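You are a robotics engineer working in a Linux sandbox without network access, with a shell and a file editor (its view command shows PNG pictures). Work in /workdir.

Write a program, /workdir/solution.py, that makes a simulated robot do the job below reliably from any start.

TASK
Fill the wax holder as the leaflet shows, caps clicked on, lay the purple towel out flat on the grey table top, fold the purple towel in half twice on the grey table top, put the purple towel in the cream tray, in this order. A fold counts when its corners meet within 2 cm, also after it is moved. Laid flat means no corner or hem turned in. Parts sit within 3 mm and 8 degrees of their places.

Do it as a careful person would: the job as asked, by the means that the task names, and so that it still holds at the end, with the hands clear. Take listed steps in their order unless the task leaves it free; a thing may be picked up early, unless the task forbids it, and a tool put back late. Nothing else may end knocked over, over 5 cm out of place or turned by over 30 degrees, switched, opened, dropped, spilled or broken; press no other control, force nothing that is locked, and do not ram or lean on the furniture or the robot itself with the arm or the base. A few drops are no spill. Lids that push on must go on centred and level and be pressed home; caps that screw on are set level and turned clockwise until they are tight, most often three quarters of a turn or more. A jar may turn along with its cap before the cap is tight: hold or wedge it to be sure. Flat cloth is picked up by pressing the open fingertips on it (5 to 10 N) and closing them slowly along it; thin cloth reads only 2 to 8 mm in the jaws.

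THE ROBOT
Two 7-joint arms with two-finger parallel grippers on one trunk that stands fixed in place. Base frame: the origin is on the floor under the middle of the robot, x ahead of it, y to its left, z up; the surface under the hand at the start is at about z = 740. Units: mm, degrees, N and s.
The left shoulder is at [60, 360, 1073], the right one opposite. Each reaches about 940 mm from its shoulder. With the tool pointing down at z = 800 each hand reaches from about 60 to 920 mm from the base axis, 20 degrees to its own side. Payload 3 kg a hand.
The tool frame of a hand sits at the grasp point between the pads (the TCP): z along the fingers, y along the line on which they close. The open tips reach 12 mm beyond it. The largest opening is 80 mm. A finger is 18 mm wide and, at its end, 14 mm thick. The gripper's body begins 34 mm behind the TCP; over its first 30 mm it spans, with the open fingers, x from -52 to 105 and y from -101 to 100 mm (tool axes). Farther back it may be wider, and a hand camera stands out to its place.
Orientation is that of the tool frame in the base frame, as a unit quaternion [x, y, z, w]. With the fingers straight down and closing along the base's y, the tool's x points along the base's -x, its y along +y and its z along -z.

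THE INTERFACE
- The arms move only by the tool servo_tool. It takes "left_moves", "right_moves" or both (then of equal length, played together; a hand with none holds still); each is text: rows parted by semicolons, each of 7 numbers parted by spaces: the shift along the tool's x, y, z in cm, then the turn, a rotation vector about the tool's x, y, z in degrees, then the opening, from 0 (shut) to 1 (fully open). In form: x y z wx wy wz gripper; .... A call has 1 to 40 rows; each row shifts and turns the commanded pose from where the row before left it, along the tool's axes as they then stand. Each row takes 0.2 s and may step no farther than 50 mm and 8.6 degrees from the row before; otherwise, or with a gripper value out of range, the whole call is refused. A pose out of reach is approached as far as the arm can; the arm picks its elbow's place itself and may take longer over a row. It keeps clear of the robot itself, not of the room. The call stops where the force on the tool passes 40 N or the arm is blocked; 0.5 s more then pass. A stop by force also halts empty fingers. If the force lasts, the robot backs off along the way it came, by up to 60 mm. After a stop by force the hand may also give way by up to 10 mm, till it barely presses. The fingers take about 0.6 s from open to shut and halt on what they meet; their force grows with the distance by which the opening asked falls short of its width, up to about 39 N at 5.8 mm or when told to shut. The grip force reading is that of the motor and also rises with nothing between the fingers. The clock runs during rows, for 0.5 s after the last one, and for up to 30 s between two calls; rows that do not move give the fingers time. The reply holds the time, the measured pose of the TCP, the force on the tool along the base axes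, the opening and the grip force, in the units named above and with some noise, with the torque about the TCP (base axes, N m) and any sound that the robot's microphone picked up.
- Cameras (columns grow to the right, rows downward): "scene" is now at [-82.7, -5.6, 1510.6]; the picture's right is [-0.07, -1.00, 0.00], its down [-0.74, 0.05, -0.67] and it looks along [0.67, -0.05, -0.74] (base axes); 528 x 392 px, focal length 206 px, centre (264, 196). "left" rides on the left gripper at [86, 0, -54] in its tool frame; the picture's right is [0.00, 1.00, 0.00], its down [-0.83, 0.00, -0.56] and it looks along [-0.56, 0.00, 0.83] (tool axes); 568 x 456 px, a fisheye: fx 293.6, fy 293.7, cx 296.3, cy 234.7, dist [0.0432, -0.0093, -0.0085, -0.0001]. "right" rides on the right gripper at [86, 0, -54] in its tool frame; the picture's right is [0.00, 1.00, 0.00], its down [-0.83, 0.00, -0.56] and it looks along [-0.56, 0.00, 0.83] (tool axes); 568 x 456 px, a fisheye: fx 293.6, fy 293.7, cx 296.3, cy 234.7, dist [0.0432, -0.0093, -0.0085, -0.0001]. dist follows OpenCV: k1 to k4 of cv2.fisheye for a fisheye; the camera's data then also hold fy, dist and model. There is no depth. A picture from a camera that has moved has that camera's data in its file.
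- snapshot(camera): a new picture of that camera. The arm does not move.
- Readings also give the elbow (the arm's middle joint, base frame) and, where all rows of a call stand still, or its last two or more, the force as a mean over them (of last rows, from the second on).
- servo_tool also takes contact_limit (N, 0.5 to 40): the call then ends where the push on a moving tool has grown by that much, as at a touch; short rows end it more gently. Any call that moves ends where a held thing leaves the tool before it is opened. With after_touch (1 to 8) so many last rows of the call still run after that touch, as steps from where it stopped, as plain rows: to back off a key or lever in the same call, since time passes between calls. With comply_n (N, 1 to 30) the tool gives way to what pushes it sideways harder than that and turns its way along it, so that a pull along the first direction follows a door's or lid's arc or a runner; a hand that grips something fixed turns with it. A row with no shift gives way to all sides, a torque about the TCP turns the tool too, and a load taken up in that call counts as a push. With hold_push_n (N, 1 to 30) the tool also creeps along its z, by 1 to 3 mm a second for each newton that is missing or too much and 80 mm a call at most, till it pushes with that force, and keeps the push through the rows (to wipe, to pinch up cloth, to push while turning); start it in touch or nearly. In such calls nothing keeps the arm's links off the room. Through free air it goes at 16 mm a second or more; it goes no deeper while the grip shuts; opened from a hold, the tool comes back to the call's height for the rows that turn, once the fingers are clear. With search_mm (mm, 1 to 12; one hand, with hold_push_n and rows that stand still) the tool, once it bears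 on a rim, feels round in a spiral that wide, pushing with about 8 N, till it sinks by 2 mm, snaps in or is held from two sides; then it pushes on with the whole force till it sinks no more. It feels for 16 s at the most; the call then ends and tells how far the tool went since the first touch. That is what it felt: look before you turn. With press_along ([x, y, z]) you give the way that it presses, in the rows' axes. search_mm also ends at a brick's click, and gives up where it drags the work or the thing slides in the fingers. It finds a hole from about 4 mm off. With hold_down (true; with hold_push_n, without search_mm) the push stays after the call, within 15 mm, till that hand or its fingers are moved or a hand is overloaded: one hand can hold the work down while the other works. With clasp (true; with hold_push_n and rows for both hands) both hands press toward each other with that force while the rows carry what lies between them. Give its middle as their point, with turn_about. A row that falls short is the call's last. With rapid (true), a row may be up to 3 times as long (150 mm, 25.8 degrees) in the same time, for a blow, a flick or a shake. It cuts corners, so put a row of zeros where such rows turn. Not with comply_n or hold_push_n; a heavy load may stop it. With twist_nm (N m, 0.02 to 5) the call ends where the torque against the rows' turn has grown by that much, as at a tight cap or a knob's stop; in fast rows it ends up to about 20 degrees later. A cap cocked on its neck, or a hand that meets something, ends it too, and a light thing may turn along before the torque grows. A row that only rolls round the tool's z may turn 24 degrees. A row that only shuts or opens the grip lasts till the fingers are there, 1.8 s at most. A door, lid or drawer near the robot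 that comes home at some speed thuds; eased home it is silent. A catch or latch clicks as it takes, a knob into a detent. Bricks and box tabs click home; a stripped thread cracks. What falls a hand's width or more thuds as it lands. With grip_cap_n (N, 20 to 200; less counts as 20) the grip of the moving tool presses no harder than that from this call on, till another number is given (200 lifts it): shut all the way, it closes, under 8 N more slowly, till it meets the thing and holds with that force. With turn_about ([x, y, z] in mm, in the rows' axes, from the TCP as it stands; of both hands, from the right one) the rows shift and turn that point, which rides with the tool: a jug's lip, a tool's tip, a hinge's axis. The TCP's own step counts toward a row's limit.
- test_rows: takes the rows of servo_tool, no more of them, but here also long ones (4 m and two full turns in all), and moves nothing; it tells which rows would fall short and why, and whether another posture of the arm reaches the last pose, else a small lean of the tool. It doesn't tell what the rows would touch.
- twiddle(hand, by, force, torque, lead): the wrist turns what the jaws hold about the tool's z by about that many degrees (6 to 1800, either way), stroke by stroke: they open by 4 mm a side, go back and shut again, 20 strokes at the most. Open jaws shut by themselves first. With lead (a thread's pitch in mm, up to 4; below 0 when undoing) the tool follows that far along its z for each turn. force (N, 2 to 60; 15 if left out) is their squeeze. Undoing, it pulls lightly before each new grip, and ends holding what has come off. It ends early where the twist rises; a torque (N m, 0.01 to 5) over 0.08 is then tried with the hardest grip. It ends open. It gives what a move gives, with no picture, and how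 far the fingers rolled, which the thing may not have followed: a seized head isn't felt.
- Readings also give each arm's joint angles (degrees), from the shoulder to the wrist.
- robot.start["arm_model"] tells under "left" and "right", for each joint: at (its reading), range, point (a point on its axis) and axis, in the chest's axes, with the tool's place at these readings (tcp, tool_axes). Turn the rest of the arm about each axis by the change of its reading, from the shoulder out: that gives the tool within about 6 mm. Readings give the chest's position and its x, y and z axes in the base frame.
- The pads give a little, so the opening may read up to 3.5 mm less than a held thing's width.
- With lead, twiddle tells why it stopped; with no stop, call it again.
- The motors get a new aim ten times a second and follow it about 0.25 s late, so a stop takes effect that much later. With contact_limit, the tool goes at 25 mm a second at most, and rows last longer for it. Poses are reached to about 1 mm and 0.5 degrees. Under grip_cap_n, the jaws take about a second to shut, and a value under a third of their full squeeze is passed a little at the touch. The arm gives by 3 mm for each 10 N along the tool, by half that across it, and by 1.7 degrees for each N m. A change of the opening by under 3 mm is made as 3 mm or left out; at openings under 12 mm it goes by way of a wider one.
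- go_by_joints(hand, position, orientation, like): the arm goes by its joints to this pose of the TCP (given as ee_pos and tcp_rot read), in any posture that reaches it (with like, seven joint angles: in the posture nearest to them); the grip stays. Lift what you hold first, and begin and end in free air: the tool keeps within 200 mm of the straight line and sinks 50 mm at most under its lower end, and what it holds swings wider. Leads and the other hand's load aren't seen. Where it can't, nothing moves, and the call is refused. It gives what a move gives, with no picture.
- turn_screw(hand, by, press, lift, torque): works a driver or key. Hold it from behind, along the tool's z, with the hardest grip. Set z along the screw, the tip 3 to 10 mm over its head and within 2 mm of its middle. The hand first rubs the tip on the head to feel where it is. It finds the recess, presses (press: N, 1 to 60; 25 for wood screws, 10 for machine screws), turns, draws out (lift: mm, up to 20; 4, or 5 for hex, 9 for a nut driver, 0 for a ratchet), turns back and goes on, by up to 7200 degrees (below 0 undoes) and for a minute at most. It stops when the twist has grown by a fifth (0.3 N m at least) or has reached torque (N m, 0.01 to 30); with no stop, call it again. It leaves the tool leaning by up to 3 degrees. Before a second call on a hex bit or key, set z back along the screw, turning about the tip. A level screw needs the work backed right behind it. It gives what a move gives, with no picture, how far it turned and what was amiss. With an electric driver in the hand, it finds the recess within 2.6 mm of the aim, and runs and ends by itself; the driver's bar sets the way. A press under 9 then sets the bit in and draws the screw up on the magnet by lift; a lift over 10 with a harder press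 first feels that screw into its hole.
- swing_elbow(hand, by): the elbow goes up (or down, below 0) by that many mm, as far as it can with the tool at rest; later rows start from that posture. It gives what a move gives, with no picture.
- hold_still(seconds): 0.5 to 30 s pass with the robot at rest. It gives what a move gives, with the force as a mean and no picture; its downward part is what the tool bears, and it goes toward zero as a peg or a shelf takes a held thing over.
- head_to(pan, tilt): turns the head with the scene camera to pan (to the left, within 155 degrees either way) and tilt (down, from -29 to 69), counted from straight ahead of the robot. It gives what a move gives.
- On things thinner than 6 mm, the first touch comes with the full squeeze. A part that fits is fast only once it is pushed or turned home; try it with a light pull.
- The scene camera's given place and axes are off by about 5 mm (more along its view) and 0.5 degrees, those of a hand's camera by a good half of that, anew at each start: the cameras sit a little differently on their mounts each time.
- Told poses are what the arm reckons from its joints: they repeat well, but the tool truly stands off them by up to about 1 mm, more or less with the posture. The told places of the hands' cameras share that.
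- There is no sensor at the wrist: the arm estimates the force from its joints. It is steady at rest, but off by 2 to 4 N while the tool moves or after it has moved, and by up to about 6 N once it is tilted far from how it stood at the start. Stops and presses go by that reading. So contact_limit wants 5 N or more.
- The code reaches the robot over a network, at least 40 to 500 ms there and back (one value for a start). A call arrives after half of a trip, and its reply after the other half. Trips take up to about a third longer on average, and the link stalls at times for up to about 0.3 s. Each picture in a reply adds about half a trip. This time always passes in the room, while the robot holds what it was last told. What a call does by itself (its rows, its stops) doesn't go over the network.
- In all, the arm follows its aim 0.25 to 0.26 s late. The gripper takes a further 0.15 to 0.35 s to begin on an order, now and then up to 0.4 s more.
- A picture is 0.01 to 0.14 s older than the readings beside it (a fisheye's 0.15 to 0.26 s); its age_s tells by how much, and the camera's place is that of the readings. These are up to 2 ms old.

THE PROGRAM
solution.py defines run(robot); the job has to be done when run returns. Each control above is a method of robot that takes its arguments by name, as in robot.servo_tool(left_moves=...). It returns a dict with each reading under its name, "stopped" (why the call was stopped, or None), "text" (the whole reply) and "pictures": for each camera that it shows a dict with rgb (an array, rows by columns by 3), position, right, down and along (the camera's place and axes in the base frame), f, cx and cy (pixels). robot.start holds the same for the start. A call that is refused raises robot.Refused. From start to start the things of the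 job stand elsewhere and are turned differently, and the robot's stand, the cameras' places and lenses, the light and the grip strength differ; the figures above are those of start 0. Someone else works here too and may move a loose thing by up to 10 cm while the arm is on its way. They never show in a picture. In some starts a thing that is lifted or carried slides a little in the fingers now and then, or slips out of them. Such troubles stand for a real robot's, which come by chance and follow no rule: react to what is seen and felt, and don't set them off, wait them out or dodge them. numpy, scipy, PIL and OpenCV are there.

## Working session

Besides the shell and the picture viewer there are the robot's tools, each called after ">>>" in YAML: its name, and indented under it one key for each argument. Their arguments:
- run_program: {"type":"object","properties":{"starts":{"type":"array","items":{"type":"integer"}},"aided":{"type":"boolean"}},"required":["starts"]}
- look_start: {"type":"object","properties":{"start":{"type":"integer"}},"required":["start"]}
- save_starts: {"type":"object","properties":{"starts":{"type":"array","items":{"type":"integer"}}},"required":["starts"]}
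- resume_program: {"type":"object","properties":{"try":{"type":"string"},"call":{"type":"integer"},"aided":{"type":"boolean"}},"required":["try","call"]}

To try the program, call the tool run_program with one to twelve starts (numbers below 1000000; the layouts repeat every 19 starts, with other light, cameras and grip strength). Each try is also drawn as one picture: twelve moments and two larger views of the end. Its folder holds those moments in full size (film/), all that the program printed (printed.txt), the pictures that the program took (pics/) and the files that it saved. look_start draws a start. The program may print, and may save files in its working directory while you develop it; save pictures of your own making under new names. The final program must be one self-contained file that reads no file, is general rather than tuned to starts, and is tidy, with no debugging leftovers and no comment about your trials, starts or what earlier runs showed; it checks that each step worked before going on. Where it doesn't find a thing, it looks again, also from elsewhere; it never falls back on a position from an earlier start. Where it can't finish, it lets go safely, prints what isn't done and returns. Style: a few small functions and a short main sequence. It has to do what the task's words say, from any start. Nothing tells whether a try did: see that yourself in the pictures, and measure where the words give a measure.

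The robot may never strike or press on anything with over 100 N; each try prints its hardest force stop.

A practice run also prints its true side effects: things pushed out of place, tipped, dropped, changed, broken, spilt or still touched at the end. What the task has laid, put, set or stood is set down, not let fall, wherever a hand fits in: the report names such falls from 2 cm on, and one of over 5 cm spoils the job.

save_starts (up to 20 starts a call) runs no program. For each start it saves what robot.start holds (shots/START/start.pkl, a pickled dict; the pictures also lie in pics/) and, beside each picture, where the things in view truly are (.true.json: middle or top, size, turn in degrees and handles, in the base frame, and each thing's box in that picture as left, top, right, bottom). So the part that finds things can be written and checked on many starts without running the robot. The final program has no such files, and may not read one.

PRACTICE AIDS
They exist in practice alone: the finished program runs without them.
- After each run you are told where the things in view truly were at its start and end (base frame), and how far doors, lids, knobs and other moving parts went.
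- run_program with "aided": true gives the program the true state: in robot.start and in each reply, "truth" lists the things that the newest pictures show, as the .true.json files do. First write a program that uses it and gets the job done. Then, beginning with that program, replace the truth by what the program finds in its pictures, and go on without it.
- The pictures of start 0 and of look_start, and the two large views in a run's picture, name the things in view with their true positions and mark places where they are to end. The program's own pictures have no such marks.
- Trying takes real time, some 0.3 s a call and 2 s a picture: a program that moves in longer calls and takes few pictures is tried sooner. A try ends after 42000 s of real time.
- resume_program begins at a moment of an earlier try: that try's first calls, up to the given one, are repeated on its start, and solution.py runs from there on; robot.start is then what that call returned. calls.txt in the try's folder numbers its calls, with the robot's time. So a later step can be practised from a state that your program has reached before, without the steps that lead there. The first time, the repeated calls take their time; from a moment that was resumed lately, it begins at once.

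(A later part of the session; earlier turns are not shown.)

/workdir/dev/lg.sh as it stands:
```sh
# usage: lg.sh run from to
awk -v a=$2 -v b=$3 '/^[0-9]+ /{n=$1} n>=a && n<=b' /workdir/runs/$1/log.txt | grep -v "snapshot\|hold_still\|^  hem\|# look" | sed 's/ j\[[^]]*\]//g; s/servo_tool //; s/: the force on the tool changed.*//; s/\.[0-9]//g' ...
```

>>> run_program:
  starts: [414,415,416,417,418,419,420,421,422,423,424,425]
  aided: true

```text
start 414: the program ran to its end; ended at 965 s after 491 calls; force stops 0; side effects: none; picture: runs/116_start414/film.png
truly, at the start (base frame, mm): wooden holder middle [488.0, 534.0, 757.0], turned 6.0 degrees; yellow wax cartridge middle [601.0, 156.0, 800.0], turned 95.0 degrees; pink wax cartridge middle [708.0, 178.0, 800.0], turned -56.0 degrees; green oil bottle middle [731.0, 299.0, 788.0], turned -90.0 degrees; blue talc shaker middle [507.0, 294.0, 780.0], turned -31.0 degrees; cartridge cap middle [448.0, 148.0, 753.0], turned 111.0 degrees; cartridge cap middle [724.0, 395.0, 753.0], turned 7.0 degrees; talc cap middle [371.0, 171.0, 748.0], turned 47.0 degrees; purple towel middle [548.0, -29.0, 771.0], its own corners [[477.0, -81.0, 743.0], [580.0, -27.0, 744.0], [652.0, 86.0, 756.0], [416.0, -2.0, 743.0]], 25% lying open; grey table top top [660.0, 0.0, 740.0], turned -90.0 degrees; cream tray inside top [465.0, -335.0, 744.0], turned -90.0 degrees; waxing leaflet middle [878.0, 133.0, 873.0], turned -93.0 degrees; cream tray middle [465.0, -335.0, 754.0], turned -90.0 degrees
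truly, at the end (base frame, mm): wooden holder middle [489.0, 534.0, 757.0], turned 6.0 degrees; yellow wax cartridge middle [450.0, 562.0, 806.0], turned -174.0 degrees; pink wax cartridge middle [522.0, 570.0, 806.0], turned 5.0 degrees; green oil bottle middle [454.0, 505.0, 794.0], turned 23.0 degrees; blue talc shaker middle [528.0, 512.0, 786.0], turned 119.0 degrees; cartridge cap middle [450.0, 562.0, 859.0], turned -174.0 degrees; cartridge cap middle [522.0, 570.0, 859.0], turned 5.0 degrees; talc cap middle [528.0, 512.0, 825.0], turned -160.0 degrees; purple towel middle [497.0, -391.0, 758.0], its own corners [[587.0, -454.0, 747.0], [582.0, -458.0, 747.0], [594.0, -458.0, 769.0], [594.0, -449.0, 749.0]], 25% lying open; grey table top top [660.0, 0.0, 740.0], turned -90.0 degrees; cream tray inside top [465.0, -343.0, 744.0], turned -91.0 degrees; cream tray middle [465.0, -343.0, 754.0], turned -91.0 degrees
== fill_holder ok call 224 t414
== lay_flat ok call 347 t673
F1 w[3.8, 3.1] | l L392 seen[1,0] end[-28,-43] moved[-1,1] err[-10,-18] | r L380 seen[2,-2] end[-38,15] moved[0,0] err[-8,-14]
== spin ok call 386 t750
F2 w[7.2, 6.7] pre far[-13,7] near[17,-9] | L262 seen[1,10] mid[-13,9] end[-32,-20] moved[1,0] | ib,it,ot [[-14,10],[12,-7],[6,3]] max 32
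 turn_t ib,it,ot [[-16,10],[12,-6],[6,3]] max 32 z0,7,15 [-341,-106][-177,103]
 square ib,it,ot [[-11,11],[0,-7],[0,3]] max 21 z2,8,15 [-269,-119][-117,102]
 still_ ib,it,ot [[-6,9],[0,-8],[9,0]] max 18 z3,9,34 [-269,-120][-112,105]
 gather at call 442
 still_ ib,it,ot [[-16,7],[4,-4],[-4,13]] max 23 z0,5,12 [-54,-108][107,114]
 square ib,it,ot [[-16,6],[7,-2],[-2,9]] max 24 z0,8,8 [-57,-65][102,141]
 square ib,it,ot [[-8,6],[4,-5],[3,7]] max 16 z1,1,13 [-32,-75][119,138]
 still_ ib,it,ot [[-5,7],[4,-5],[4,7]] max 15 z2,0,22 [-28,-78][131,139]
done
END own [[587,-454,747],[582,-458,747],[594,-458,769],[594,-449,749]] gaps [6,8,12,9,15,9]

start 415: the program ran to its end; ended at 1514 s after 743 calls; force stops 0; side effects: none; picture: runs/116_start415/film.png
truly, at the start (base frame, mm): wooden holder middle [491.0, 331.0, 757.0], turned -71.0 degrees; yellow wax cartridge middle [765.0, -27.0, 800.0], turned -46.0 degrees; pink wax cartridge middle [678.0, 119.0, 800.0], turned 151.0 degrees; green oil bottle middle [637.0, 177.0, 788.0], turned -101.0 degrees; blue talc shaker middle [662.0, 259.0, 780.0], turned 113.0 degrees; cartridge cap middle [716.0, 429.0, 753.0], turned -41.0 degrees; cartridge cap middle [477.0, -1.0, 753.0], turned -114.0 degrees; talc cap middle [708.0, 345.0, 748.0], turned -82.0 degrees; purple towel middle [600.0, -143.0, 770.0], its own corners [[540.0, -206.0, 743.0], [637.0, -144.0, 744.0], [697.0, -21.0, 756.0], [467.0, -140.0, 745.0]], 26% lying open; grey table top top [760.0, -100.0, 740.0], turned -90.0 degrees; cream tray inside top [565.0, -435.0, 744.0], turned -90.0 degrees; cream tray middle [565.0, -435.0, 754.0], turned -90.0 degrees
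truly, at the end (base frame, mm): wooden holder middle [492.0, 331.0, 757.0], turned -71.0 degrees; yellow wax cartridge middle [511.0, 375.0, 806.0], turned -71.0 degrees; pink wax cartridge middle [535.0, 307.0, 806.0], turned 109.0 degrees; green oil bottle middle [456.0, 356.0, 794.0], turned 2.0 degrees; blue talc shaker middle [479.0, 289.0, 786.0], turned -95.0 degrees; cartridge cap middle [511.0, 375.0, 859.0], turned -71.0 degrees; cartridge cap middle [535.0, 307.0, 859.0], turned -71.0 degrees; talc cap middle [479.0, 289.0, 825.0], turned 77.0 degrees; purple towel middle [597.0, -484.0, 759.0], its own corners [[679.0, -544.0, 747.0], [692.0, -542.0, 797.0], [686.0, -550.0, 747.0], [688.0, -545.0, 754.0]], 24% lying open; grey table top top [760.0, -100.0, 740.0], turned -90.0 degrees; cream tray inside top [565.0, -438.0, 744.0], turned -90.0 degrees; cream tray middle [565.0, -438.0, 754.0], turned -90.0 degrees
looking again: the talc cap is not in the jaws
looking again: the part slipped out
looking again: the part slipped out
== fill_holder ok call 398 t821
== lay_flat ok call 444 t911
F1 w[4.8, 4.5] | l L378 seen[1,0] end[-40,-45] moved[4,0] err[21,-18] | r L380 seen[4,3] end[-35,20] moved[-4,2] err[0,-12]
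looking again: the fold's corners don't meet
== lay_flat ok call 599 t1215
F1 w[3.0, 4.5] | l L394 seen[1,0] end[-25,-44] moved[-1,1] err[-1,-16] | r L380 seen[2,2] end[-39,19] moved[-4,2] err[-3,-11]
== spin ok call 638 t1295
F2 w[6.0, 12.9] pre far[10,-5] near[15,-2] | L258 seen[8,3] mid[4,-5] end[-23,-28] moved[-1,0] | ib,it,ot [[4,-3],[22,-10],[-1,-2]] max 25
 turn_t ib,it,ot [[5,-4],[19,-8],[-6,-2]] max 26 z5,7,26 [-347,-103][-180,109]
 square ib,it,ot [[2,-4],[6,-9],[-10,-1]] max 18 z6,8,34 [-267,-111][-120,106]
 still_ ib,it,ot [[-5,-3],[0,-8],[-17,-4]] max 17 z6,8,47 [-267,-112][-119,109]
 gather at call 694
 still_ ib,it,ot [[1,9],[16,6],[-6,21]] max 27 z5,0,23 [-57,-113][110,108]
 square ib,it,ot [[1,10],[17,7],[-6,16]] max 25 z5,0,23 [-58,-71][109,142]
 square ib,it,ot [[1,9],[5,7],[-6,16]] max 17 z6,0,29 [-38,-78][114,140]
 still_ ib,it,ot [[1,9],[6,7],[-2,13]] max 13 z7,0,50 [-34,-81][118,141]
done
END own [[679,-544,747],[692,-542,797],[686,-550,747],[688,-545,754]] gaps [13,9,10,9,5,5]

start 416: the program ran to its end; ended at 1392 s after 761 calls; force stops 0; side effects: none; picture: runs/116_start416/film.png
truly, at the start (base frame, mm): wooden holder middle [390.0, 395.0, 757.0], turned -79.0 degrees; yellow wax cartridge middle [565.0, 429.0, 800.0], turned 37.0 degrees; pink wax cartridge middle [734.0, 272.0, 800.0], turned 18.0 degrees; green oil bottle middle [482.0, 533.0, 788.0], turned 157.0 degrees; blue talc shaker middle [638.0, 353.0, 780.0], turned -110.0 degrees; cartridge cap middle [445.0, 213.0, 753.0], turned 32.0 degrees; cartridge cap middle [586.0, 519.0, 753.0], turned 112.0 degrees; talc cap middle [606.0, 244.0, 748.0], turned 23.0 degrees; purple towel middle [434.0, 56.0, 768.0], its own corners [[367.0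, 1.0, 743.0], [471.0, 55.0, 743.0], [543.0, 165.0, 755.0], [302.0, 89.0, 743.0]], 26% lying open; grey table top top [660.0, 50.0, 740.0], turned -90.0 degrees; cream tray inside top [465.0, -285.0, 744.0], turned -90.0 degrees; cream tray middle [465.0, -285.0, 754.0], turned -90.0 degrees; waxing leaflet middle [890.0, 148.0, 873.0], turned -95.0 degrees
truly, at the end (base frame, mm): wooden holder middle [391.0, 395.0, 757.0], turned -79.0 degrees; yellow wax cartridge middle [416.0, 437.0, 806.0], turned -79.0 degrees; pink wax cartridge middle [430.0, 366.0, 806.0], turned -79.0 degrees; green oil bottle middle [358.0, 426.0, 794.0], turned 167.0 degrees; blue talc shaker middle [372.0, 354.0, 786.0], turned -41.0 degrees; cartridge cap middle [430.0, 366.0, 859.0], turned 101.0 degrees; cartridge cap middle [416.0, 437.0, 859.0], turned 101.0 degrees; talc cap middle [372.0, 354.0, 825.0], turned 36.0 degrees; purple towel middle [496.0, -336.0, 756.0], its own corners [[591.0, -400.0, 782.0], [594.0, -398.0, 753.0], [591.0, -403.0, 756.0], [587.0, -407.0, 756.0]], 25% lying open; grey table top top [660.0, 50.0, 740.0], turned -90.0 degrees; cream tray inside top [464.0, -292.0, 744.0], turned -91.0 degrees; cream tray middle [464.0, -292.0, 754.0], turned -91.0 degrees
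looking again: the part slipped out
looking again: the part slipped out
== fill_holder ok call 397 t726
== lay_flat ok call 452 t830
F1 w[5.1, 6.2] | l L375 seen[4,1] end[-37,-42] moved[6,-2] err[26,-20] | r L379 seen[2,0] end[-38,17] moved[-7,-2] err[-3,-9]
looking again: the fold's corners don't meet
looking again: the towel's corner can't be taken
== lay_flat ok call 617 t1108
F1 w[4.6, 4.6] | l L377 seen[3,0] end[-38,-44] moved[-3,-2] err[0,-13] | r L380 seen[5,-4] end[-34,14] moved[-5,0] err[3,-13]
== spin ok call 656 t1184
F2 w[6.5, 7.6] pre far[12,4] near[14,0] | L252 seen[9,7] mid[11,3] end[-25,-25] moved[1,0] | ib,it,ot [[10,2],[16,-3],[5,-2]] max 16
 turn_t ib,it,ot [[9,3],[17,-2],[6,-2]] max 17 z4,11,22 [-343,-106][-174,103]
 square ib,it,ot [[10,2],[14,-3],[5,-3]] max 14 z4,11,25 [-270,-111][-121,99]
 still_ ib,it,ot [[6,2],[6,-3],[2,-4]] max 7 z3,10,35 [-265,-111][-120,101]
 gather at call 712
 still_ ib,it,ot [[7,-5],[17,-10],[2,-3]] max 20 z3,5,16 [-57,-111][108,111]
 square ib,it,ot [[8,-3],[18,-7],[0,0]] max 19 z2,4,15 [-55,-70][106,137]
 square ib,it,ot [[6,-3],[10,-7],[2,0]] max 12 z2,2,24 [-31,-77][112,137]
 still_ ib,it,ot [[5,-3],[9,-7],[2,-3]] max 11 z3,3,29 [-29,-79][121,137]
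done
END own [[591,-400,782],[594,-398,753],[591,-403,756],[587,-407,756]] gaps [4,3,6,8,11,6]

start 417: the program ran to its end; ended at 873 s after 461 calls; force stops 0; side effects: none; picture: runs/116_start417/film.png
truly, at the start (base frame, mm): wooden holder middle [529.0, 262.0, 757.0], turned -86.0 degrees; yellow wax cartridge middle [725.0, 294.0, 800.0], turned 51.0 degrees; pink wax cartridge middle [637.0, 276.0, 800.0], turned 171.0 degrees; green oil bottle middle [719.0, 203.0, 788.0], turned -92.0 degrees; blue talc shaker middle [617.0, 386.0, 780.0], turned 29.0 degrees; cartridge cap middle [560.0, 499.0, 753.0], turned 79.0 degrees; cartridge cap middle [807.0, 379.0, 753.0], turned 153.0 degrees; talc cap middle [819.0, 246.0, 748.0], turned 23.0 degrees; purple towel middle [665.0, -8.0, 770.0], its own corners [[600.0, -74.0, 743.0], [696.0, -10.0, 743.0], [758.0, 114.0, 756.0], [535.0, 12.0, 747.0]], 26% lying open; grey table top top [810.0, 0.0, 740.0], turned -90.0 degrees; cream tray inside top [615.0, -335.0, 744.0], turned -90.0 degrees; cream tray middle [615.0, -335.0, 754.0], turned -90.0 degrees
truly, at the end (base frame, mm): wooden holder middle [530.0, 262.0, 757.0], turned -86.0 degrees; yellow wax cartridge middle [560.0, 300.0, 806.0], turned 94.0 degrees; pink wax cartridge middle [565.0, 228.0, 806.0], turned 94.0 degrees; green oil bottle middle [502.0, 295.0, 794.0], turned -27.0 degrees; blue talc shaker middle [507.0, 224.0, 786.0], turned 127.0 degrees; cartridge cap middle [560.0, 300.0, 859.0], turned 94.0 degrees; cartridge cap middle [565.0, 228.0, 859.0], turned 94.0 degrees; talc cap middle [507.0, 224.0, 825.0], turned 26.0 degrees; purple towel middle [644.0, -381.0, 758.0], its own corners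 [[732.0, -439.0, 747.0], [736.0, -459.0, 775.0], [735.0, -449.0, 747.0], [739.0, -445.0, 747.0]], 26% lying open; grey table top top [810.0, 0.0, 740.0], turned -90.0 degrees; cream tray inside top [615.0, -337.0, 744.0], turned -90.0 degrees; cream tray middle [615.0, -337.0, 754.0], turned -90.0 degrees
== fill_holder ok call 230 t417
== lay_flat ok call 317 t586
F1 w[4.3, 4.3] | l L379 seen[3,0] end[-37,-43] moved[-4,0] err[3,-17] | r L380 seen[1,-2] end[-41,16] moved[-1,0] err[-6,-14]
== spin ok call 356 t661
F2 w[7.1, 13.0] pre far[13,-5] near[17,2] | L251 seen[10,5] mid[10,-5] end[-25,-29] moved[0,1] | ib,it,ot [[10,-2],[21,-9],[10,-5]] max 22
 turn_t ib,it,ot [[11,-2],[21,-8],[11,-5]] max 22 z5,10,24 [-346,-107][-175,105]
 square ib,it,ot [[8,-3],[8,-10],[3,-7]] max 13 z3,9,39 [-272,-120][-118,99]
 still_ ib,it,ot [[5,-2],[5,-9],[5,-7]] max 10 z2,10,44 [-271,-121][-117,101]
 gather at call 412
 still_ ib,it,ot [[10,7],[19,3],[8,12]] max 19 z4,5,22 [-51,-111][107,105]
 square ib,it,ot [[10,7],[19,3],[8,13]] max 19 z4,5,22 [-53,-77][111,139]
 square ib,it,ot [[8,7],[13,2],[9,11]] max 14 z1,1,26 [-38,-80][111,138]
 still_ ib,it,ot [[6,7],[10,3],[20,4]] max 20 z0,0,28 [-37,-82][125,137]
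done
END own [[732,-439,747],[736,-459,775],[735,-449,747],[739,-445,747]] gaps [20,10,10,9,14,6]

start 418: the program ran to its end; ended at 1406 s after 766 calls; force stops 0; side effects: none; picture: runs/116_start418/film.png
truly, at the start (base frame, mm): wooden holder middle [481.0, 319.0, 757.0], turned -90.0 degrees; yellow wax cartridge middle [759.0, 122.0, 800.0], turned 152.0 degrees; pink wax cartridge middle [592.0, 348.0, 800.0], turned -95.0 degrees; green oil bottle middle [751.0, 357.0, 788.0], turned -103.0 degrees; blue talc shaker middle [667.0, 192.0, 780.0], turned 85.0 degrees; cartridge cap middle [614.0, 282.0, 753.0], turned -4.0 degrees; cartridge cap middle [600.0, 142.0, 753.0], turned -19.0 degrees; talc cap middle [625.0, 460.0, 748.0], turned -159.0 degrees; purple towel middle [575.0, -109.0, 766.0], its own corners [[517.0, -181.0, 743.0], [609.0, -105.0, 742.0], [653.0, 21.0, 756.0], [438.0, -98.0, 744.0]], 27% lying open; grey table top top [760.0, -50.0, 740.0], turned -90.0 degrees; cream tray inside top [565.0, -385.0, 744.0], turned -90.0 degrees; cream tray middle [565.0, -385.0, 754.0], turned -90.0 degrees
truly, at the end (base frame, mm): wooden holder middle [481.0, 319.0, 757.0], turned -90.0 degrees; yellow wax cartridge middle [514.0, 355.0, 806.0], turned 90.0 degrees; pink wax cartridge middle [514.0, 282.0, 806.0], turned -90.0 degrees; green oil bottle middle [456.0, 354.0, 794.0], turned -57.0 degrees; blue talc shaker middle [457.0, 282.0, 786.0], turned -173.0 degrees; cartridge cap middle [514.0, 282.0, 859.0], turned 90.0 degrees; cartridge cap middle [514.0, 355.0, 859.0], turned -90.0 degrees; talc cap middle [457.0, 282.0, 825.0], turned -132.0 degrees; purple towel middle [598.0, -435.0, 757.0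], its own corners [[693.0, -498.0, 747.0], [696.0, -499.0, 776.0], [690.0, -507.0, 747.0], [694.0, -503.0, 749.0]], 26% lying open; grey table top top [760.0, -50.0, 740.0], turned -90.0 degrees; cream tray inside top [565.0, -392.0, 744.0], turned -91.0 degrees; cream tray middle [565.0, -392.0, 754.0], turned -91.0 degrees
== fill_holder ok call 232 t389
== lay_flat ok call 311 t541
F1 w[4.8, 5.1] | l L380 seen[3,-1] end[-36,-44] moved[2,-1] err[30,-25] | r L381 seen[1,0] end[-40,17] moved[-7,-1] err[-6,-14]
looking again: the fold's corners don't meet
looking again: the towel's corner can't be taken
== lay_flat ok call 622 t1128
F1 w[5.7, 4.8] | l L381 seen[2,-3] end[-36,-46] moved[1,0] err[2,-18] | r L379 seen[1,-2] end[-42,15] moved[-5,-1] err[-8,-15]
== spin ok call 661 t1201
F2 w[6.7, 15.0] pre far[15,-6] near[17,3] | L266 seen[9,6] mid[14,-8] end[-14,-26] moved[3,0] | ib,it,ot [[13,-6],[24,-2],[2,7]] max 24
 turn_t ib,it,ot [[14,-5],[24,-2],[1,6]] max 24 z4,8,20 [-346,-103][-179,108]
 square ib,it,ot [[7,-5],[7,-4],[0,5]] max 12 z0,7,28 [-269,-111][-120,104]
 still_ ib,it,ot [[4,-5],[5,-4],[4,4]] max 9 z0,7,33 [-268,-112][-119,106]
 gather at call 717
 still_ ib,it,ot [[9,2],[19,-2],[-2,9]] max 24 z4,3,19 [-51,-115][111,103]
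 square ib,it,ot [[8,1],[17,-2],[-4,1]] max 21 z4,2,18 [-51,-65][112,140]
 square ib,it,ot [[6,1],[12,-3],[-2,1]] max 15 z3,0,20 [-38,-71][113,140]
 still_ ib,it,ot [[5,1],[9,-3],[1,3]] max 10 z2,0,29 [-30,-74][122,140]
done
END own [[693,-498,747],[696,-499,776],[690,-507,747],[694,-503,749]] gaps [3,9,10,5,4,6]

start 419: the program ran to its end; ended at 2040 s after 1182 calls; force stops 0; side effects: none; picture: runs/116_start419/film.png
truly, at the start (base frame, mm): wooden holder middle [591.0, 407.0, 757.0], turned 95.0 degrees; yellow wax cartridge middle [832.0, 237.0, 800.0], turned -114.0 degrees; pink wax cartridge middle [695.0, 197.0, 800.0], turned -141.0 degrees; green oil bottle middle [686.0, 539.0, 788.0], turned -173.0 degrees; blue talc shaker middle [603.0, 151.0, 780.0], turned 142.0 degrees; cartridge cap middle [750.0, 394.0, 753.0], turned 105.0 degrees; cartridge cap middle [776.0, 322.0, 753.0], turned -27.0 degrees; talc cap middle [920.0, 232.0, 748.0], turned 107.0 degrees; purple towel middle [679.0, -7.0, 767.0], its own corners [[595.0, -49.0, 743.0], [712.0, -18.0, 744.0], [817.0, 75.0, 755.0], [561.0, 55.0, 745.0]], 28% lying open; grey table top top [860.0, 0.0, 740.0], turned -90.0 degrees; cream tray inside top [665.0, -335.0, 744.0], turned -90.0 degrees; cream tray middle [665.0, -335.0, 754.0], turned -90.0 degrees
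truly, at the end (base frame, mm): wooden holder middle [591.0, 407.0, 757.0], turned 95.0 degrees; yellow wax cartridge middle [563.0, 369.0, 806.0], turned -84.0 degrees; pink wax cartridge middle [557.0, 440.0, 806.0], turned -84.0 degrees; green oil bottle middle [621.0, 372.0, 794.0], turned 46.0 degrees; blue talc shaker middle [615.0, 446.0, 786.0], turned 48.0 degrees; cartridge cap middle [557.0, 440.0, 859.0], turned 96.0 degrees; cartridge cap middle [563.0, 369.0, 859.0], turned -85.0 degrees; talc cap middle [615.0, 446.0, 825.0], turned -34.0 degrees; purple towel middle [694.0, -385.0, 758.0], its own corners [[788.0, -455.0, 748.0], [789.0, -449.0, 752.0], [777.0, -449.0, 747.0], [793.0, -448.0, 779.0]], 25% lying open; grey table top top [860.0, 0.0, 740.0], turned -90.0 degrees; cream tray inside top [665.0, -341.0, 744.0], turned -91.0 degrees; cream tray middle [665.0, -341.0, 754.0], turned -91.0 degrees
== fill_holder ok call 201 t324
== lay_flat ok call 325 t553
F1 w[4.8, 4.8] | l L376 seen[3,1] end[-39,-43] moved[5,-1] err[23,-21] | r L377 seen[3,1] end[-40,18] moved[-5,0] err[-5,-12]
looking again: the fold's corners don't meet
looking again: the towel's corner can't be taken
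== lay_flat ok call 569 t956
F1 w[4.7, 5.0] | l L378 seen[5,1] end[-33,-42] moved[5,-2] err[31,-22] | r L380 seen[3,1] end[-35,18] moved[-4,-1] err[-1,-10]
looking again: the fold's corners don't meet
looking again: the towel's corner can't be taken
looking again: the towel's corner can't be taken
== lay_flat ok call 1038 t1768
F1 w[3.2, 4.8] | l L378 seen[2,-1] end[-39,-44] moved[-5,-2] err[-3,-17] | r L378 seen[1,1] end[-44,18] moved[-4,-1] err[-14,-12]
== spin ok call 1077 t1840
F2 w[6.8, 14.5] pre far[14,-12] near[18,-4] | L256 seen[6,4] mid[7,-14] end[-26,-26] moved[0,0] | ib,it,ot [[8,-10],[19,-9],[1,-3]] max 21
 turn_t ib,it,ot [[9,-9],[19,-7],[0,-1]] max 20 z6,8,27 [-346,-108][-177,108]
 square ib,it,ot [[2,-11],[7,-10],[-3,-2]] max 13 z7,8,36 [-265,-113][-120,103]
 still_ ib,it,ot [[-6,-10],[0,-10],[-1,-4]] max 12 z5,6,40 [-265,-115][-118,106]
 gather at call 1133
 still_ ib,it,ot [[-2,13],[13,12],[-8,23]] max 24 z4,5,22 [-52,-120][112,109]
 square ib,it,ot [[0,13],[14,11],[-8,17]] max 23 z5,5,22 [-46,-70][113,139]
 square ib,it,ot [[-1,12],[8,11],[-11,16]] max 20 z4,1,26 [-36,-76][116,139]
 still_ ib,it,ot [[0,12],[6,11],[-1,16]] max 16 z5,1,32 [-29,-78][121,140]
done
END own [[788,-455,748],[789,-449,752],[777,-449,747],[793,-448,779]] gaps [6,13,12,9,4,16]

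start 420: the program ran to its end; ended at 1607 s after 815 calls; force stops 0; side effects: none; picture: runs/116_start420/film.png
truly, at the start (base frame, mm): wooden holder middle [316.0, 310.0, 757.0], turned -102.0 degrees; yellow wax cartridge middle [580.0, 12.0, 800.0], turned -19.0 degrees; pink wax cartridge middle [520.0, 346.0, 800.0], turned 45.0 degrees; green oil bottle middle [302.0, 458.0, 788.0], turned 22.0 degrees; blue talc shaker middle [502.0, 137.0, 780.0], turned 127.0 degrees; cartridge cap middle [447.0, 420.0, 753.0], turned -33.0 degrees; cartridge cap middle [296.0, 116.0, 753.0], turned -75.0 degrees; talc cap middle [617.0, 130.0, 748.0], turned -87.0 degrees; purple towel middle [391.0, -99.0, 769.0], its own corners [[330.0, -164.0, 743.0], [423.0, -90.0, 743.0], [477.0, 33.0, 752.0], [260.0, -73.0, 750.0]], 26% lying open; grey table top top [560.0, -50.0, 740.0], turned -90.0 degrees; cream tray inside top [365.0, -385.0, 744.0], turned -90.0 degrees; cream tray middle [365.0, -385.0, 754.0], turned -90.0 degrees; waxing leaflet middle [789.0, 75.0, 873.0], turned -94.0 degrees
truly, at the end (base frame, mm): wooden holder middle [316.0, 311.0, 757.0], turned -102.0 degrees; yellow wax cartridge middle [354.0, 339.0, 806.0], turned -102.0 degrees; pink wax cartridge middle [340.0, 268.0, 806.0], turned 78.0 degrees; green oil bottle middle [298.0, 352.0, 794.0], turned 6.0 degrees; blue talc shaker middle [283.0, 282.0, 786.0], turned 22.0 degrees; cartridge cap middle [354.0, 339.0, 859.0], turned 78.0 degrees; cartridge cap middle [340.0, 268.0, 859.0], turned 78.0 degrees; talc cap middle [283.0, 282.0, 825.0], turned -82.0 degrees; purple towel middle [399.0, -434.0, 756.0], its own corners [[489.0, -503.0, 752.0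], [481.0, -510.0, 774.0], [495.0, -499.0, 760.0], [489.0, -503.0, 747.0]], 25% lying open; grey table top top [560.0, -50.0, 740.0], turned -90.0 degrees; cream tray inside top [365.0, -389.0, 744.0], turned -91.0 degrees; cream tray middle [365.0, -389.0, 754.0], turned -91.0 degrees
looking again: the talc cap is not where it was
looking again: the part slipped out
looking again: the part slipped out
looking again: the part slipped out
== fill_holder ok call 542 t1068
== lay_flat ok call 664 t1282
F1 w[3.2, 3.9] | l L375 seen[2,-2] end[-40,-45] moved[0,-1] err[-8,-19] | r L374 seen[2,0] end[-44,17] moved[-4,0] err[-12,-4]
== spin ok call 706 t1369
F2 w[8.1, 6.4] pre far[2,-14] near[17,-17] | L267 seen[2,5] mid[3,-16] end[-23,-26] moved[1,0] | ib,it,ot [[4,-15],[12,-25],[3,-8]] max 28
 turn_t ib,it,ot [[15,-5],[30,-5],[11,-6]] max 30 z6,16,15 [-451,-24][-196,201]
 square ib,it,ot [[12,-9],[27,-15],[2,-10]] max 31 z6,18,15 [-324,-43][-100,198]
 still_ ib,it,ot [[12,-9],[27,-15],[2,-11]] max 31 z6,17,12 [-323,-43][-111,196]
 gather at call 766
 still_ ib,it,ot [[1,0],[9,-1],[-6,10]] max 19 z6,22,17 [-62,-104][95,117]
 square ib,it,ot [[0,1],[6,3],[-9,8]] max 16 z6,19,10 [-67,-64][90,134]
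 square ib,it,ot [[1,1],[2,-2],[-9,9]] max 16 z6,15,9 [-30,-68][114,134]
 still_ ib,it,ot [[0,0],[7,-8],[-4,6]] max 18 z5,27,13 [-29,-72][126,134]
done
END own [[489,-503,752],[481,-510,774],[495,-499,760],[489,-503,747]] gaps [11,7,18,0,11,7]

start 421: the program ran to its end; ended at 803 s after 433 calls; force stops 0; side effects: none; picture: runs/116_start421/film.png
truly, at the start (base frame, mm): wooden holder middle [683.0, 332.0, 757.0], turned 180.0 degrees; yellow wax cartridge middle [648.0, 213.0, 800.0], turned 64.0 degrees; pink wax cartridge middle [575.0, 416.0, 800.0], turned 74.0 degrees; green oil bottle middle [639.0, 540.0, 788.0], turned -2.0 degrees; blue talc shaker middle [744.0, 202.0, 780.0], turned -41.0 degrees; cartridge cap middle [826.0, 214.0, 753.0], turned -140.0 degrees; cartridge cap middle [563.0, 168.0, 753.0], turned -81.0 degrees; talc cap middle [824.0, 387.0, 748.0], turned 146.0 degrees; purple towel middle [628.0, -24.0, 770.0], its own corners [[558.0, -80.0, 743.0], [665.0, -28.0, 744.0], [741.0, 82.0, 754.0], [500.0, 17.0, 744.0]], 27% lying open; grey table top top [810.0, 0.0, 740.0], turned -90.0 degrees; cream tray inside top [615.0, -335.0, 744.0], turned -90.0 degrees; cream tray middle [615.0, -335.0, 754.0], turned -90.0 degrees
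truly, at the end (base frame, mm): wooden holder middle [684.0, 332.0, 757.0], turned 180.0 degrees; yellow wax cartridge middle [721.0, 300.0, 806.0], turned -180.0 degrees; pink wax cartridge middle [649.0, 300.0, 806.0], turned -180.0 degrees; green oil bottle middle [719.0, 358.0, 794.0], turned -67.0 degrees; blue talc shaker middle [649.0, 359.0, 786.0], turned 109.0 degrees; cartridge cap middle [721.0, 300.0, 859.0], turned 0.0 degrees; cartridge cap middle [649.0, 300.0, 859.0], turned 0.0 degrees; talc cap middle [649.0, 359.0, 825.0], turned 132.0 degrees; purple towel middle [650.0, -386.0, 757.0], its own corners [[740.0, -450.0, 747.0], [739.0, -441.0, 791.0], [741.0, -456.0, 747.0], [745.0, -447.0, 749.0]], 24% lying open; grey table top top [810.0, 0.0, 740.0], turned -90.0 degrees; cream tray inside top [615.0, -342.0, 744.0], turned -91.0 degrees; cream tray middle [615.0, -342.0, 754.0], turned -91.0 degrees
looking again: the talc cap is not where it was
== fill_holder ok call 237 t434
== lay_flat ok call 289 t524
F1 w[4.3, 4.3] | l L376 seen[2,1] end[-41,-42] moved[-6,0] err[2,-17] | r L379 seen[3,2] end[-38,18] moved[-4,1] err[-5,-13]
== spin ok call 328 t598
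F2 w[4.9, 7.0] pre far[13,-3] near[17,2] | L259 seen[14,4] mid[12,-6] end[-10,-28] moved[1,1] | ib,it,ot [[12,-1],[30,-4],[4,-1]] max 31
 turn_t ib,it,ot [[13,-1],[26,-3],[0,-3]] max 26 z5,6,28 [-347,-105][-174,103]
 square ib,it,ot [[6,-2],[11,-6],[-2,-4]] max 13 z5,6,34 [-274,-120][-121,100]
 still_ ib,it,ot [[1,-3],[6,-7],[-7,-7]] max 13 z5,5,47 [-273,-121][-119,103]
 gather at call 384
 still_ ib,it,ot [[-3,12],[13,6],[-6,0]] max 20 z4,0,32 [-51,-104][105,105]
 square ib,it,ot [[-4,5],[13,2],[-9,4]] max 22 z2,3,37 [-55,-64][108,142]
 square ib,it,ot [[-4,5],[6,1],[-7,1]] max 13 z2,0,38 [-35,-74][113,139]
 still_ ib,it,ot [[-3,5],[6,1],[-9,-1]] max 15 z2,0,44 [-30,-78][121,138]
done
END own [[740,-450,747],[739,-441,791],[741,-456,747],[745,-447,749]] gaps [9,6,15,6,8,10]

start 422: the program ran to its end; ended at 1503 s after 649 calls; force stops 0; side effects: none; picture: runs/116_start422/film.png
truly, at the start (base frame, mm): wooden holder middle [592.0, 266.0, 757.0], turned 142.0 degrees; yellow wax cartridge middle [572.0, 105.0, 800.0], turned -87.0 degrees; pink wax cartridge middle [636.0, 100.0, 800.0], turned -173.0 degrees; green oil bottle middle [639.0, 435.0, 788.0], turned 152.0 degrees; blue talc shaker middle [881.0, 86.0, 780.0], turned -55.0 degrees; cartridge cap middle [744.0, 124.0, 753.0], turned 27.0 degrees; cartridge cap middle [737.0, 258.0, 753.0], turned -62.0 degrees; talc cap middle [808.0, 297.0, 748.0], turned 152.0 degrees; purple towel middle [643.0, -114.0, 770.0], its own corners [[589.0, -186.0, 743.0], [670.0, -99.0, 743.0], [703.0, 32.0, 756.0], [521.0, -140.0, 743.0]], 25% lying open; grey table top top [810.0, -100.0, 740.0], turned -90.0 degrees; cream tray inside top [615.0, -435.0, 744.0], turned -90.0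 degrees; cream tray middle [615.0, -435.0, 754.0], turned -90.0 degrees
truly, at the end (base frame, mm): wooden holder middle [593.0, 265.0, 757.0], turned 141.0 degrees; yellow wax cartridge middle [602.0, 217.0, 806.0], turned 142.0 degrees; pink wax cartridge middle [546.0, 262.0, 806.0], turned 142.0 degrees; green oil bottle middle [639.0, 263.0, 794.0], turned 61.0 degrees; blue talc shaker middle [582.0, 307.0, 786.0], turned 162.0 degrees; cartridge cap middle [602.0, 217.0, 859.0], turned 142.0 degrees; cartridge cap middle [546.0, 262.0, 859.0], turned -39.0 degrees; talc cap middle [582.0, 307.0, 825.0], turned 174.0 degrees; purple towel middle [647.0, -486.0, 757.0], its own corners [[737.0, -558.0, 773.0], [744.0, -552.0, 751.0], [743.0, -554.0, 757.0], [737.0, -557.0, 747.0]], 25% lying open; grey table top top [810.0, -100.0, 740.0], turned -90.0 degrees; cream tray inside top [614.0, -442.0, 744.0], turned -91.0 degrees; cream tray middle [614.0, -442.0, 754.0], turned -91.0 degrees
looking again: the part slipped out
SLID pink cartridge [-0.0,0.0,2.2] [0.0,0.0,0.0]
== fill_holder ok call 304 t690
== lay_flat ok call 505 t1161
F1 w[4.2, 3.4] | l L381 seen[1,0] end[-37,-44] moved[0,-1] err[1,-15] | r L392 seen[8,-2] end[-18,16] moved[-1,1] err[-3,-15]
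== spin ok call 544 t1255
F2 w[6.4, 13.6] pre far[12,-2] near[14,-1] | L253 seen[11,4] mid[9,-2] end[-22,-27] moved[3,0] | ib,it,ot [[9,-2],[33,-9],[11,-3]] max 34
 turn_t ib,it,ot [[9,-2],[27,-5],[6,-4]] max 27 z5,7,16 [-344,-104][-178,102]
 square ib,it,ot [[4,-3],[8,-7],[3,-3]] max 11 z6,2,23 [-276,-121][-118,104]
 still_ ib,it,ot [[2,-2],[5,-6],[3,-3]] max 8 z6,2,24 [-276,-121][-118,105]
 gather at call 600
 still_ ib,it,ot [[3,-3],[23,-10],[6,-8]] max 25 z7,0,17 [-52,-105][105,113]
 square ib,it,ot [[2,0],[22,-4],[4,0]] max 22 z8,0,17 [-56,-73][104,141]
 square ib,it,ot [[3,0],[9,-7],[7,-4]] max 11 z10,0,22 [-34,-82][113,138]
 still_ ib,it,ot [[2,-1],[5,-7],[6,-7]] max 9 z10,0,26 [-30,-84][124,138]
done
END own [[737,-558,773],[744,-552,751],[743,-554,757],[737,-557,747]] gaps [9,7,2,1,9,7]

start 423: the program ran to its end; ended at 962 s after 466 calls; force stops 0; side effects: none; picture: runs/116_start423/film.png
truly, at the start (base frame, mm): wooden holder middle [491.0, 291.0, 757.0], turned -64.0 degrees; yellow wax cartridge middle [608.0, 157.0, 800.0], turned -6.0 degrees; pink wax cartridge middle [742.0, 61.0, 800.0], turned -97.0 degrees; green oil bottle middle [549.0, 69.0, 788.0], turned 17.0 degrees; blue talc shaker middle [415.0, 141.0, 780.0], turned -137.0 degrees; cartridge cap middle [674.0, 78.0, 753.0], turned -85.0 degrees; cartridge cap middle [629.0, 361.0, 753.0], turned 85.0 degrees; talc cap middle [809.0, 328.0, 748.0], turned -159.0 degrees; purple towel middle [550.0, -185.0, 767.0], its own corners [[502.0, -264.0, 743.0], [585.0, -186.0, 743.0], [636.0, -62.0, 755.0], [418.0, -161.0, 745.0]], 26% lying open; grey table top top [710.0, -150.0, 740.0], turned -90.0 degrees; cream tray inside top [515.0, -485.0,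 744.0], turned -90.0 degrees; cream tray middle [515.0, -485.0, 754.0], turned -90.0 degrees
truly, at the end (base frame, mm): wooden holder middle [492.0, 291.0, 757.0], turned -64.0 degrees; yellow wax cartridge middle [505.0, 336.0, 806.0], turned -64.0 degrees; pink wax cartridge middle [537.0, 272.0, 806.0], turned -64.0 degrees; green oil bottle middle [453.0, 312.0, 794.0], turned 112.0 degrees; blue talc shaker middle [484.0, 247.0, 786.0], turned -39.0 degrees; cartridge cap middle [505.0, 336.0, 859.0], turned -63.0 degrees; cartridge cap middle [537.0, 272.0, 859.0], turned 116.0 degrees; talc cap middle [484.0, 247.0, 825.0], turned -55.0 degrees; purple towel middle [548.0, -536.0, 757.0], its own corners [[645.0, -604.0, 748.0], [642.0, -604.0, 757.0], [636.0, -611.0, 784.0], [645.0, -596.0, 751.0]], 25% lying open; grey table top top [710.0, -150.0, 740.0], turned -90.0 degrees; cream tray inside top [515.0, -490.0, 744.0], turned -91.0 degrees; cream tray middle [515.0, -490.0, 754.0], turned -91.0 degrees
== fill_holder ok call 200 t378
== lay_flat ok call 322 t645
F1 w[3.2, 4.6] | l L390 seen[6,0] end[-21,-43] moved[-7,-2] err[6,-15] | r L381 seen[4,-1] end[-34,16] moved[-1,3] err[-1,-15]
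== spin ok call 361 t729
F2 w[6.8, 6.8] pre far[15,0] near[16,5] | L251 seen[14,2] mid[15,-1] end[-17,-31] moved[1,0] | ib,it,ot [[14,0],[22,-4],[15,-9]] max 23
 turn_t ib,it,ot [[16,1],[23,-4],[17,-9]] max 23 z7,15,25 [-342,-103][-182,104]
 square ib,it,ot [[10,0],[10,-12],[11,-10]] max 16 z3,24,39 [-269,-114][-114,104]
 still_ ib,it,ot [[6,2],[6,-21],[6,-12]] max 23 z1,28,49 [-269,-114][-117,105]
 gather at call 417
 still_ ib,it,ot [[18,-3],[23,-7],[18,-10]] max 24 z0,13,19 [-49,-106][108,108]
 square ib,it,ot [[18,-1],[22,-4],[17,-5]] max 22 z1,14,19 [-47,-72][111,138]
 square ib,it,ot [[14,-1],[14,-4],[15,-6]] max 16 z2,13,28 [-36,-78][113,138]
 still_ ib,it,ot [[8,0],[8,-3],[15,-9]] max 17 z0,9,36 [-33,-80][126,138]
done
END own [[645,-604,748],[642,-604,757],[636,-611,784],[645,-596,751]] gaps [3,11,9,8,9,17]

start 424: the program ran to its end; ended at 1201 s after 580 calls; force stops 1, the hardest at 46 N; side effects: none; picture: runs/116_start424/film.png
truly, at the start (base frame, mm): wooden holder middle [366.0, 387.0, 757.0], turned -90.0 degrees; yellow wax cartridge middle [550.0, 378.0, 800.0], turned 96.0 degrees; pink wax cartridge middle [376.0, 239.0, 800.0], turned 179.0 degrees; green oil bottle middle [644.0, 166.0, 788.0], turned 165.0 degrees; blue talc shaker middle [367.0, 534.0, 780.0], turned 45.0 degrees; cartridge cap middle [543.0, 235.0, 753.0], turned -35.0 degrees; cartridge cap middle [698.0, 281.0, 753.0], turned 116.0 degrees; talc cap middle [543.0, 552.0, 748.0], turned 67.0 degrees; purple towel middle [467.0, 20.0, 770.0], its own corners [[388.0, -28.0, 743.0], [499.0, 10.0, 744.0], [585.0, 123.0, 756.0], [338.0, 65.0, 746.0]], 26% lying open; grey table top top [660.0, 50.0, 740.0], turned -90.0 degrees; cream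 tray inside top [465.0, -285.0, 744.0], turned -90.0 degrees; cream tray middle [465.0, -285.0, 754.0], turned -90.0 degrees
truly, at the end (base frame, mm): wooden holder middle [366.0, 388.0, 757.0], turned -90.0 degrees; yellow wax cartridge middle [398.0, 425.0, 806.0], turned 90.0 degrees; pink wax cartridge middle [399.0, 352.0, 806.0], turned 90.0 degrees; green oil bottle middle [340.0, 423.0, 794.0], turned -135.0 degrees; blue talc shaker middle [341.0, 353.0, 786.0], turned -91.0 degrees; cartridge cap middle [399.0, 352.0, 859.0], turned 90.0 degrees; cartridge cap middle [398.0, 425.0, 859.0], turned 90.0 degrees; talc cap middle [341.0, 353.0, 825.0], turned -66.0 degrees; purple towel middle [497.0, -338.0, 758.0], its own corners [[589.0, -402.0, 748.0], [587.0, -407.0, 747.0], [595.0, -402.0, 781.0], [594.0, -398.0, 748.0]], 24% lying open; grey table top top [660.0, 50.0, 740.0], turned -90.0 degrees; cream tray inside top [465.0, -292.0, 744.0], turned -91.0 degrees; cream tray middle [465.0, -292.0, 754.0], turned -91.0 degrees
looking again: the hand did not arrive
== fill_holder ok call 340 t699
== lay_flat ok call 436 t902
F1 w[2.7, 3.1] | l L394 seen[3,1] end[-22,-43] moved[-4,2] err[-3,-18] | r L395 seen[6,-1] end[-19,17] moved[-4,0] err[-1,-10]
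== spin ok call 475 t984
F2 w[4.8, 12.9] pre far[12,-2] near[17,-4] | L258 seen[11,4] mid[11,-5] end[-16,-26] moved[-1,1] | ib,it,ot [[11,-5],[28,-12],[4,2]] max 30
 turn_t ib,it,ot [[11,-5],[26,-10],[2,2]] max 28 z6,9,23 [-349,-106][-174,109]
 square ib,it,ot [[5,-6],[9,-12],[2,3]] max 17 z6,7,26 [-269,-114][-120,104]
 still_ ib,it,ot [[-5,-6],[0,-11],[-11,0]] max 16 z6,6,47 [-268,-113][-119,105]
 gather at call 531
 still_ ib,it,ot [[10,-5],[22,-7],[0,8]] max 27 z5,8,18 [-56,-110][110,107]
 square ib,it,ot [[10,-5],[22,-7],[2,0]] max 23 z4,7,18 [-56,-66][109,144]
 square ib,it,ot [[6,-5],[11,-7],[4,0]] max 13 z0,0,20 [-35,-72][113,141]
 still_ ib,it,ot [[4,-5],[9,-7],[4,1]] max 11 z1,0,34 [-28,-74][122,141]
done
END own [[589,-402,748],[587,-407,747],[595,-402,781],[594,-398,748]] gaps [5,6,9,6,11,4]

start 425: the program ran to its end; ended at 963 s after 459 calls; force stops 0; side effects: none; picture: runs/116_start425/film.png
truly, at the start (base frame, mm): wooden holder middle [638.0, 472.0, 757.0], turned -167.0 degrees; yellow wax cartridge middle [511.0, 270.0, 800.0], turned -77.0 degrees; pink wax cartridge middle [659.0, 192.0, 800.0], turned -125.0 degrees; green oil bottle middle [852.0, 309.0, 788.0], turned -42.0 degrees; blue talc shaker middle [593.0, 312.0, 780.0], turned 118.0 degrees; cartridge cap middle [702.0, 127.0, 753.0], turned -168.0 degrees; cartridge cap middle [799.0, 241.0, 753.0], turned -105.0 degrees; talc cap middle [775.0, 166.0, 748.0], turned 130.0 degrees; purple towel middle [713.0, -76.0, 768.0], its own corners [[629.0, -116.0, 743.0], [746.0, -85.0, 743.0], [847.0, 23.0, 748.0], [601.0, -16.0, 745.0]], 27% lying open; grey table top top [860.0, -50.0, 740.0], turned -90.0 degrees; cream tray inside top [665.0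, -385.0, 744.0], turned -90.0 degrees; cream tray middle [665.0, -385.0, 754.0], turned -90.0 degrees
truly, at the end (base frame, mm): wooden holder middle [639.0, 472.0, 757.0], turned -166.0 degrees; yellow wax cartridge middle [682.0, 450.0, 806.0], turned 14.0 degrees; pink wax cartridge middle [612.0, 433.0, 806.0], turned 14.0 degrees; green oil bottle middle [669.0, 506.0, 794.0], turned -96.0 degrees; blue talc shaker middle [599.0, 490.0, 786.0], turned 13.0 degrees; cartridge cap middle [612.0, 433.0, 859.0], turned 14.0 degrees; cartridge cap middle [682.0, 450.0, 859.0], turned 14.0 degrees; talc cap middle [599.0, 490.0, 825.0], turned -160.0 degrees; purple towel middle [701.0, -435.0, 759.0], its own corners [[788.0, -496.0, 747.0], [792.0, -503.0, 784.0], [795.0, -504.0, 751.0], [795.0, -499.0, 750.0]], 24% lying open; grey table top top [860.0, -50.0, 740.0], turned -90.0 degrees; cream tray inside top [665.0, -390.0, 744.0], turned -91.0 degrees; cream tray middle [665.0, -390.0, 754.0], turned -91.0 degrees
== fill_holder ok call 232 t464
== lay_flat ok call 315 t645
F1 w[4.1, 4.3] | l L378 seen[3,0] end[-38,-43] moved[-4,-2] err[2,-15] | r L378 seen[0,-2] end[-43,16] moved[-3,0] err[-10,-15]
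== spin ok call 354 t729
F2 w[6.1, 12.8] pre far[15,-8] near[16,3] | L255 seen[7,3] mid[10,-9] end[-26,-30] moved[1,1] | ib,it,ot [[10,-6],[19,-5],[2,-8]] max 20
 turn_t ib,it,ot [[11,-6],[19,-3],[3,-8]] max 19 z3,7,27 [-349,-105][-179,104]
 square ib,it,ot [[8,-6],[8,-5],[-3,-8]] max 11 z1,7,38 [-268,-116][-121,102]
 still_ ib,it,ot [[4,-6],[4,-5],[-1,-8]] max 8 z1,8,42 [-267,-116][-119,103]
 gather at call 410
 still_ ib,it,ot [[4,7],[15,7],[-1,8]] max 17 z5,7,26 [-47,-104][111,105]
 square ib,it,ot [[4,7],[14,7],[-2,6]] max 16 z5,7,26 [-50,-66][112,139]
 square ib,it,ot [[4,6],[10,6],[0,6]] max 12 z4,5,30 [-34,-70][113,139]
 still_ ib,it,ot [[3,7],[8,7],[7,4]] max 11 z3,4,37 [-31,-74][122,139]
done
END own [[788,-496,747],[792,-503,784],[795,-504,751],[795,-499,750]] gaps [8,11,3,8,5,5]
```

View /workdir/runs/116_start415/film.png

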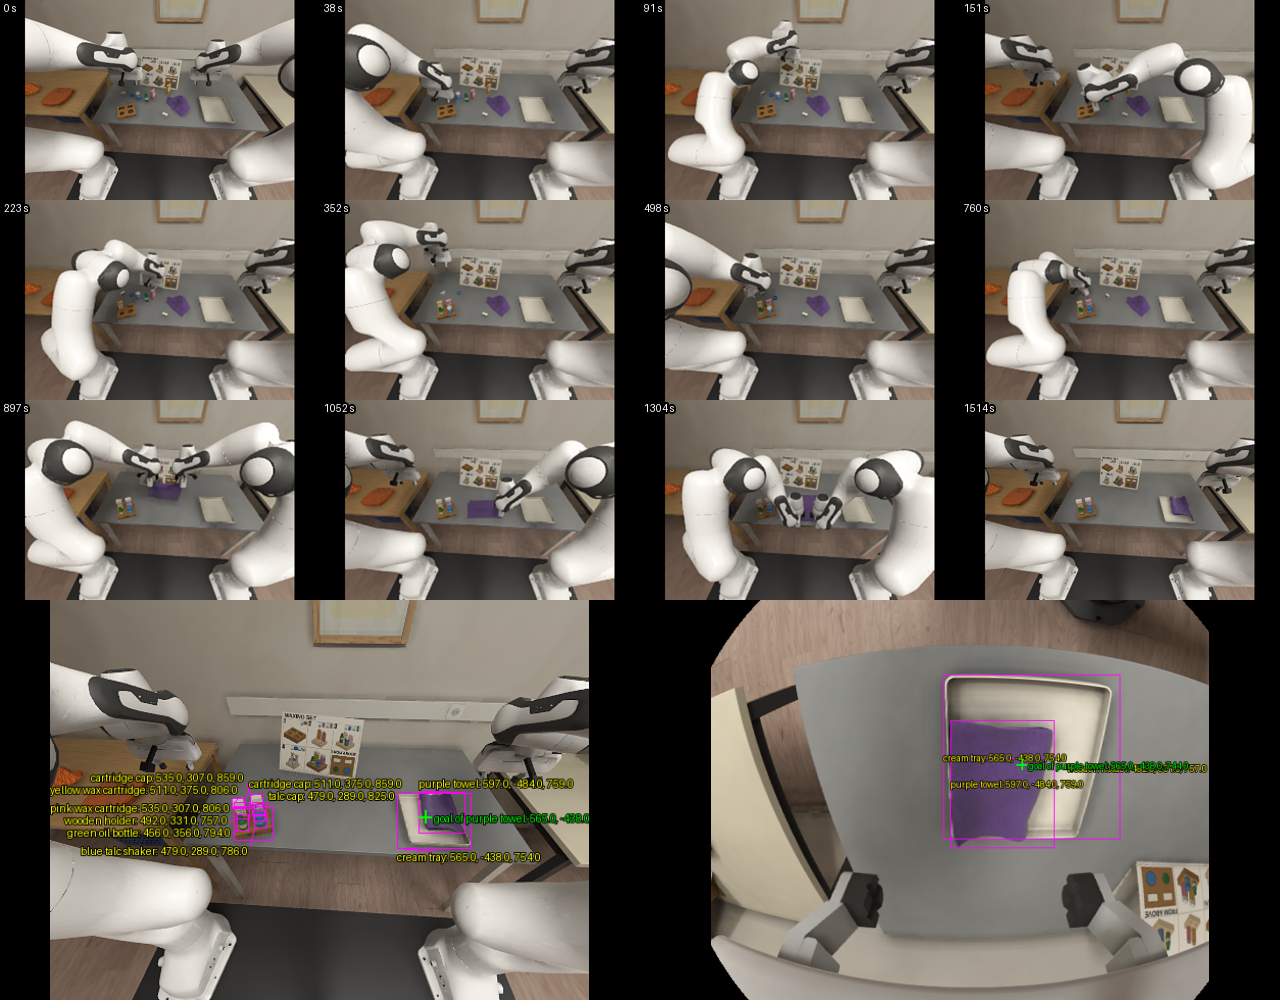

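```bash
cd /workdir && cat dev/pk.py && grep -n "look d" runs/116_start415/log.txt | tail -9 && ls runs/116_start415/film
```

```text
import sys, glob
from PIL import Image
ims = []
for a in sys.argv[1:]:
    if '_' in a: fs = [f for f in sorted(glob.glob('/workdir/runs/' + a + '/pics/*.png'), key=lambda f: int(f.split('/')[-1].split('_')[0])) if 'scene' not in f and '/000_' not in f]; continue
    ims.append(Image.open(fs[int(a) - 1]).resize((426, 342)))
n = min(3, len(ims)); W = Image.new('RGB', (426 * n, 342 * ((len(ims) + 2) // 3)))
for i, m in enumerate(ims): W.paste(m, (426 * (i % 3), 342 * (i // 3)))
W.save('/workdir/dev/a.png')
1081:   # look d148
1091:   # look d149
1101:   # look d150
1111:   # look d151
1117:   # look d152
1132:   # look d153
1143:   # look d154
1153:   # look d155
1168:   # look d156
00_0s.png
01_38s.png
02_91s.png
03_151s.png
04_223s.png
05_352s.png
06_498s.png
07_760s.png
08_897s.png
09_1052s.png
10_1304s.png
11_1514s.png
```

```bash
cd /workdir && python3 dev/pk.py 116_start415 149 150 151 153 155 156 && W=150 sh dev/lg.sh 116_start415 1080 1175 | head -120
```

```text
(no output)
```

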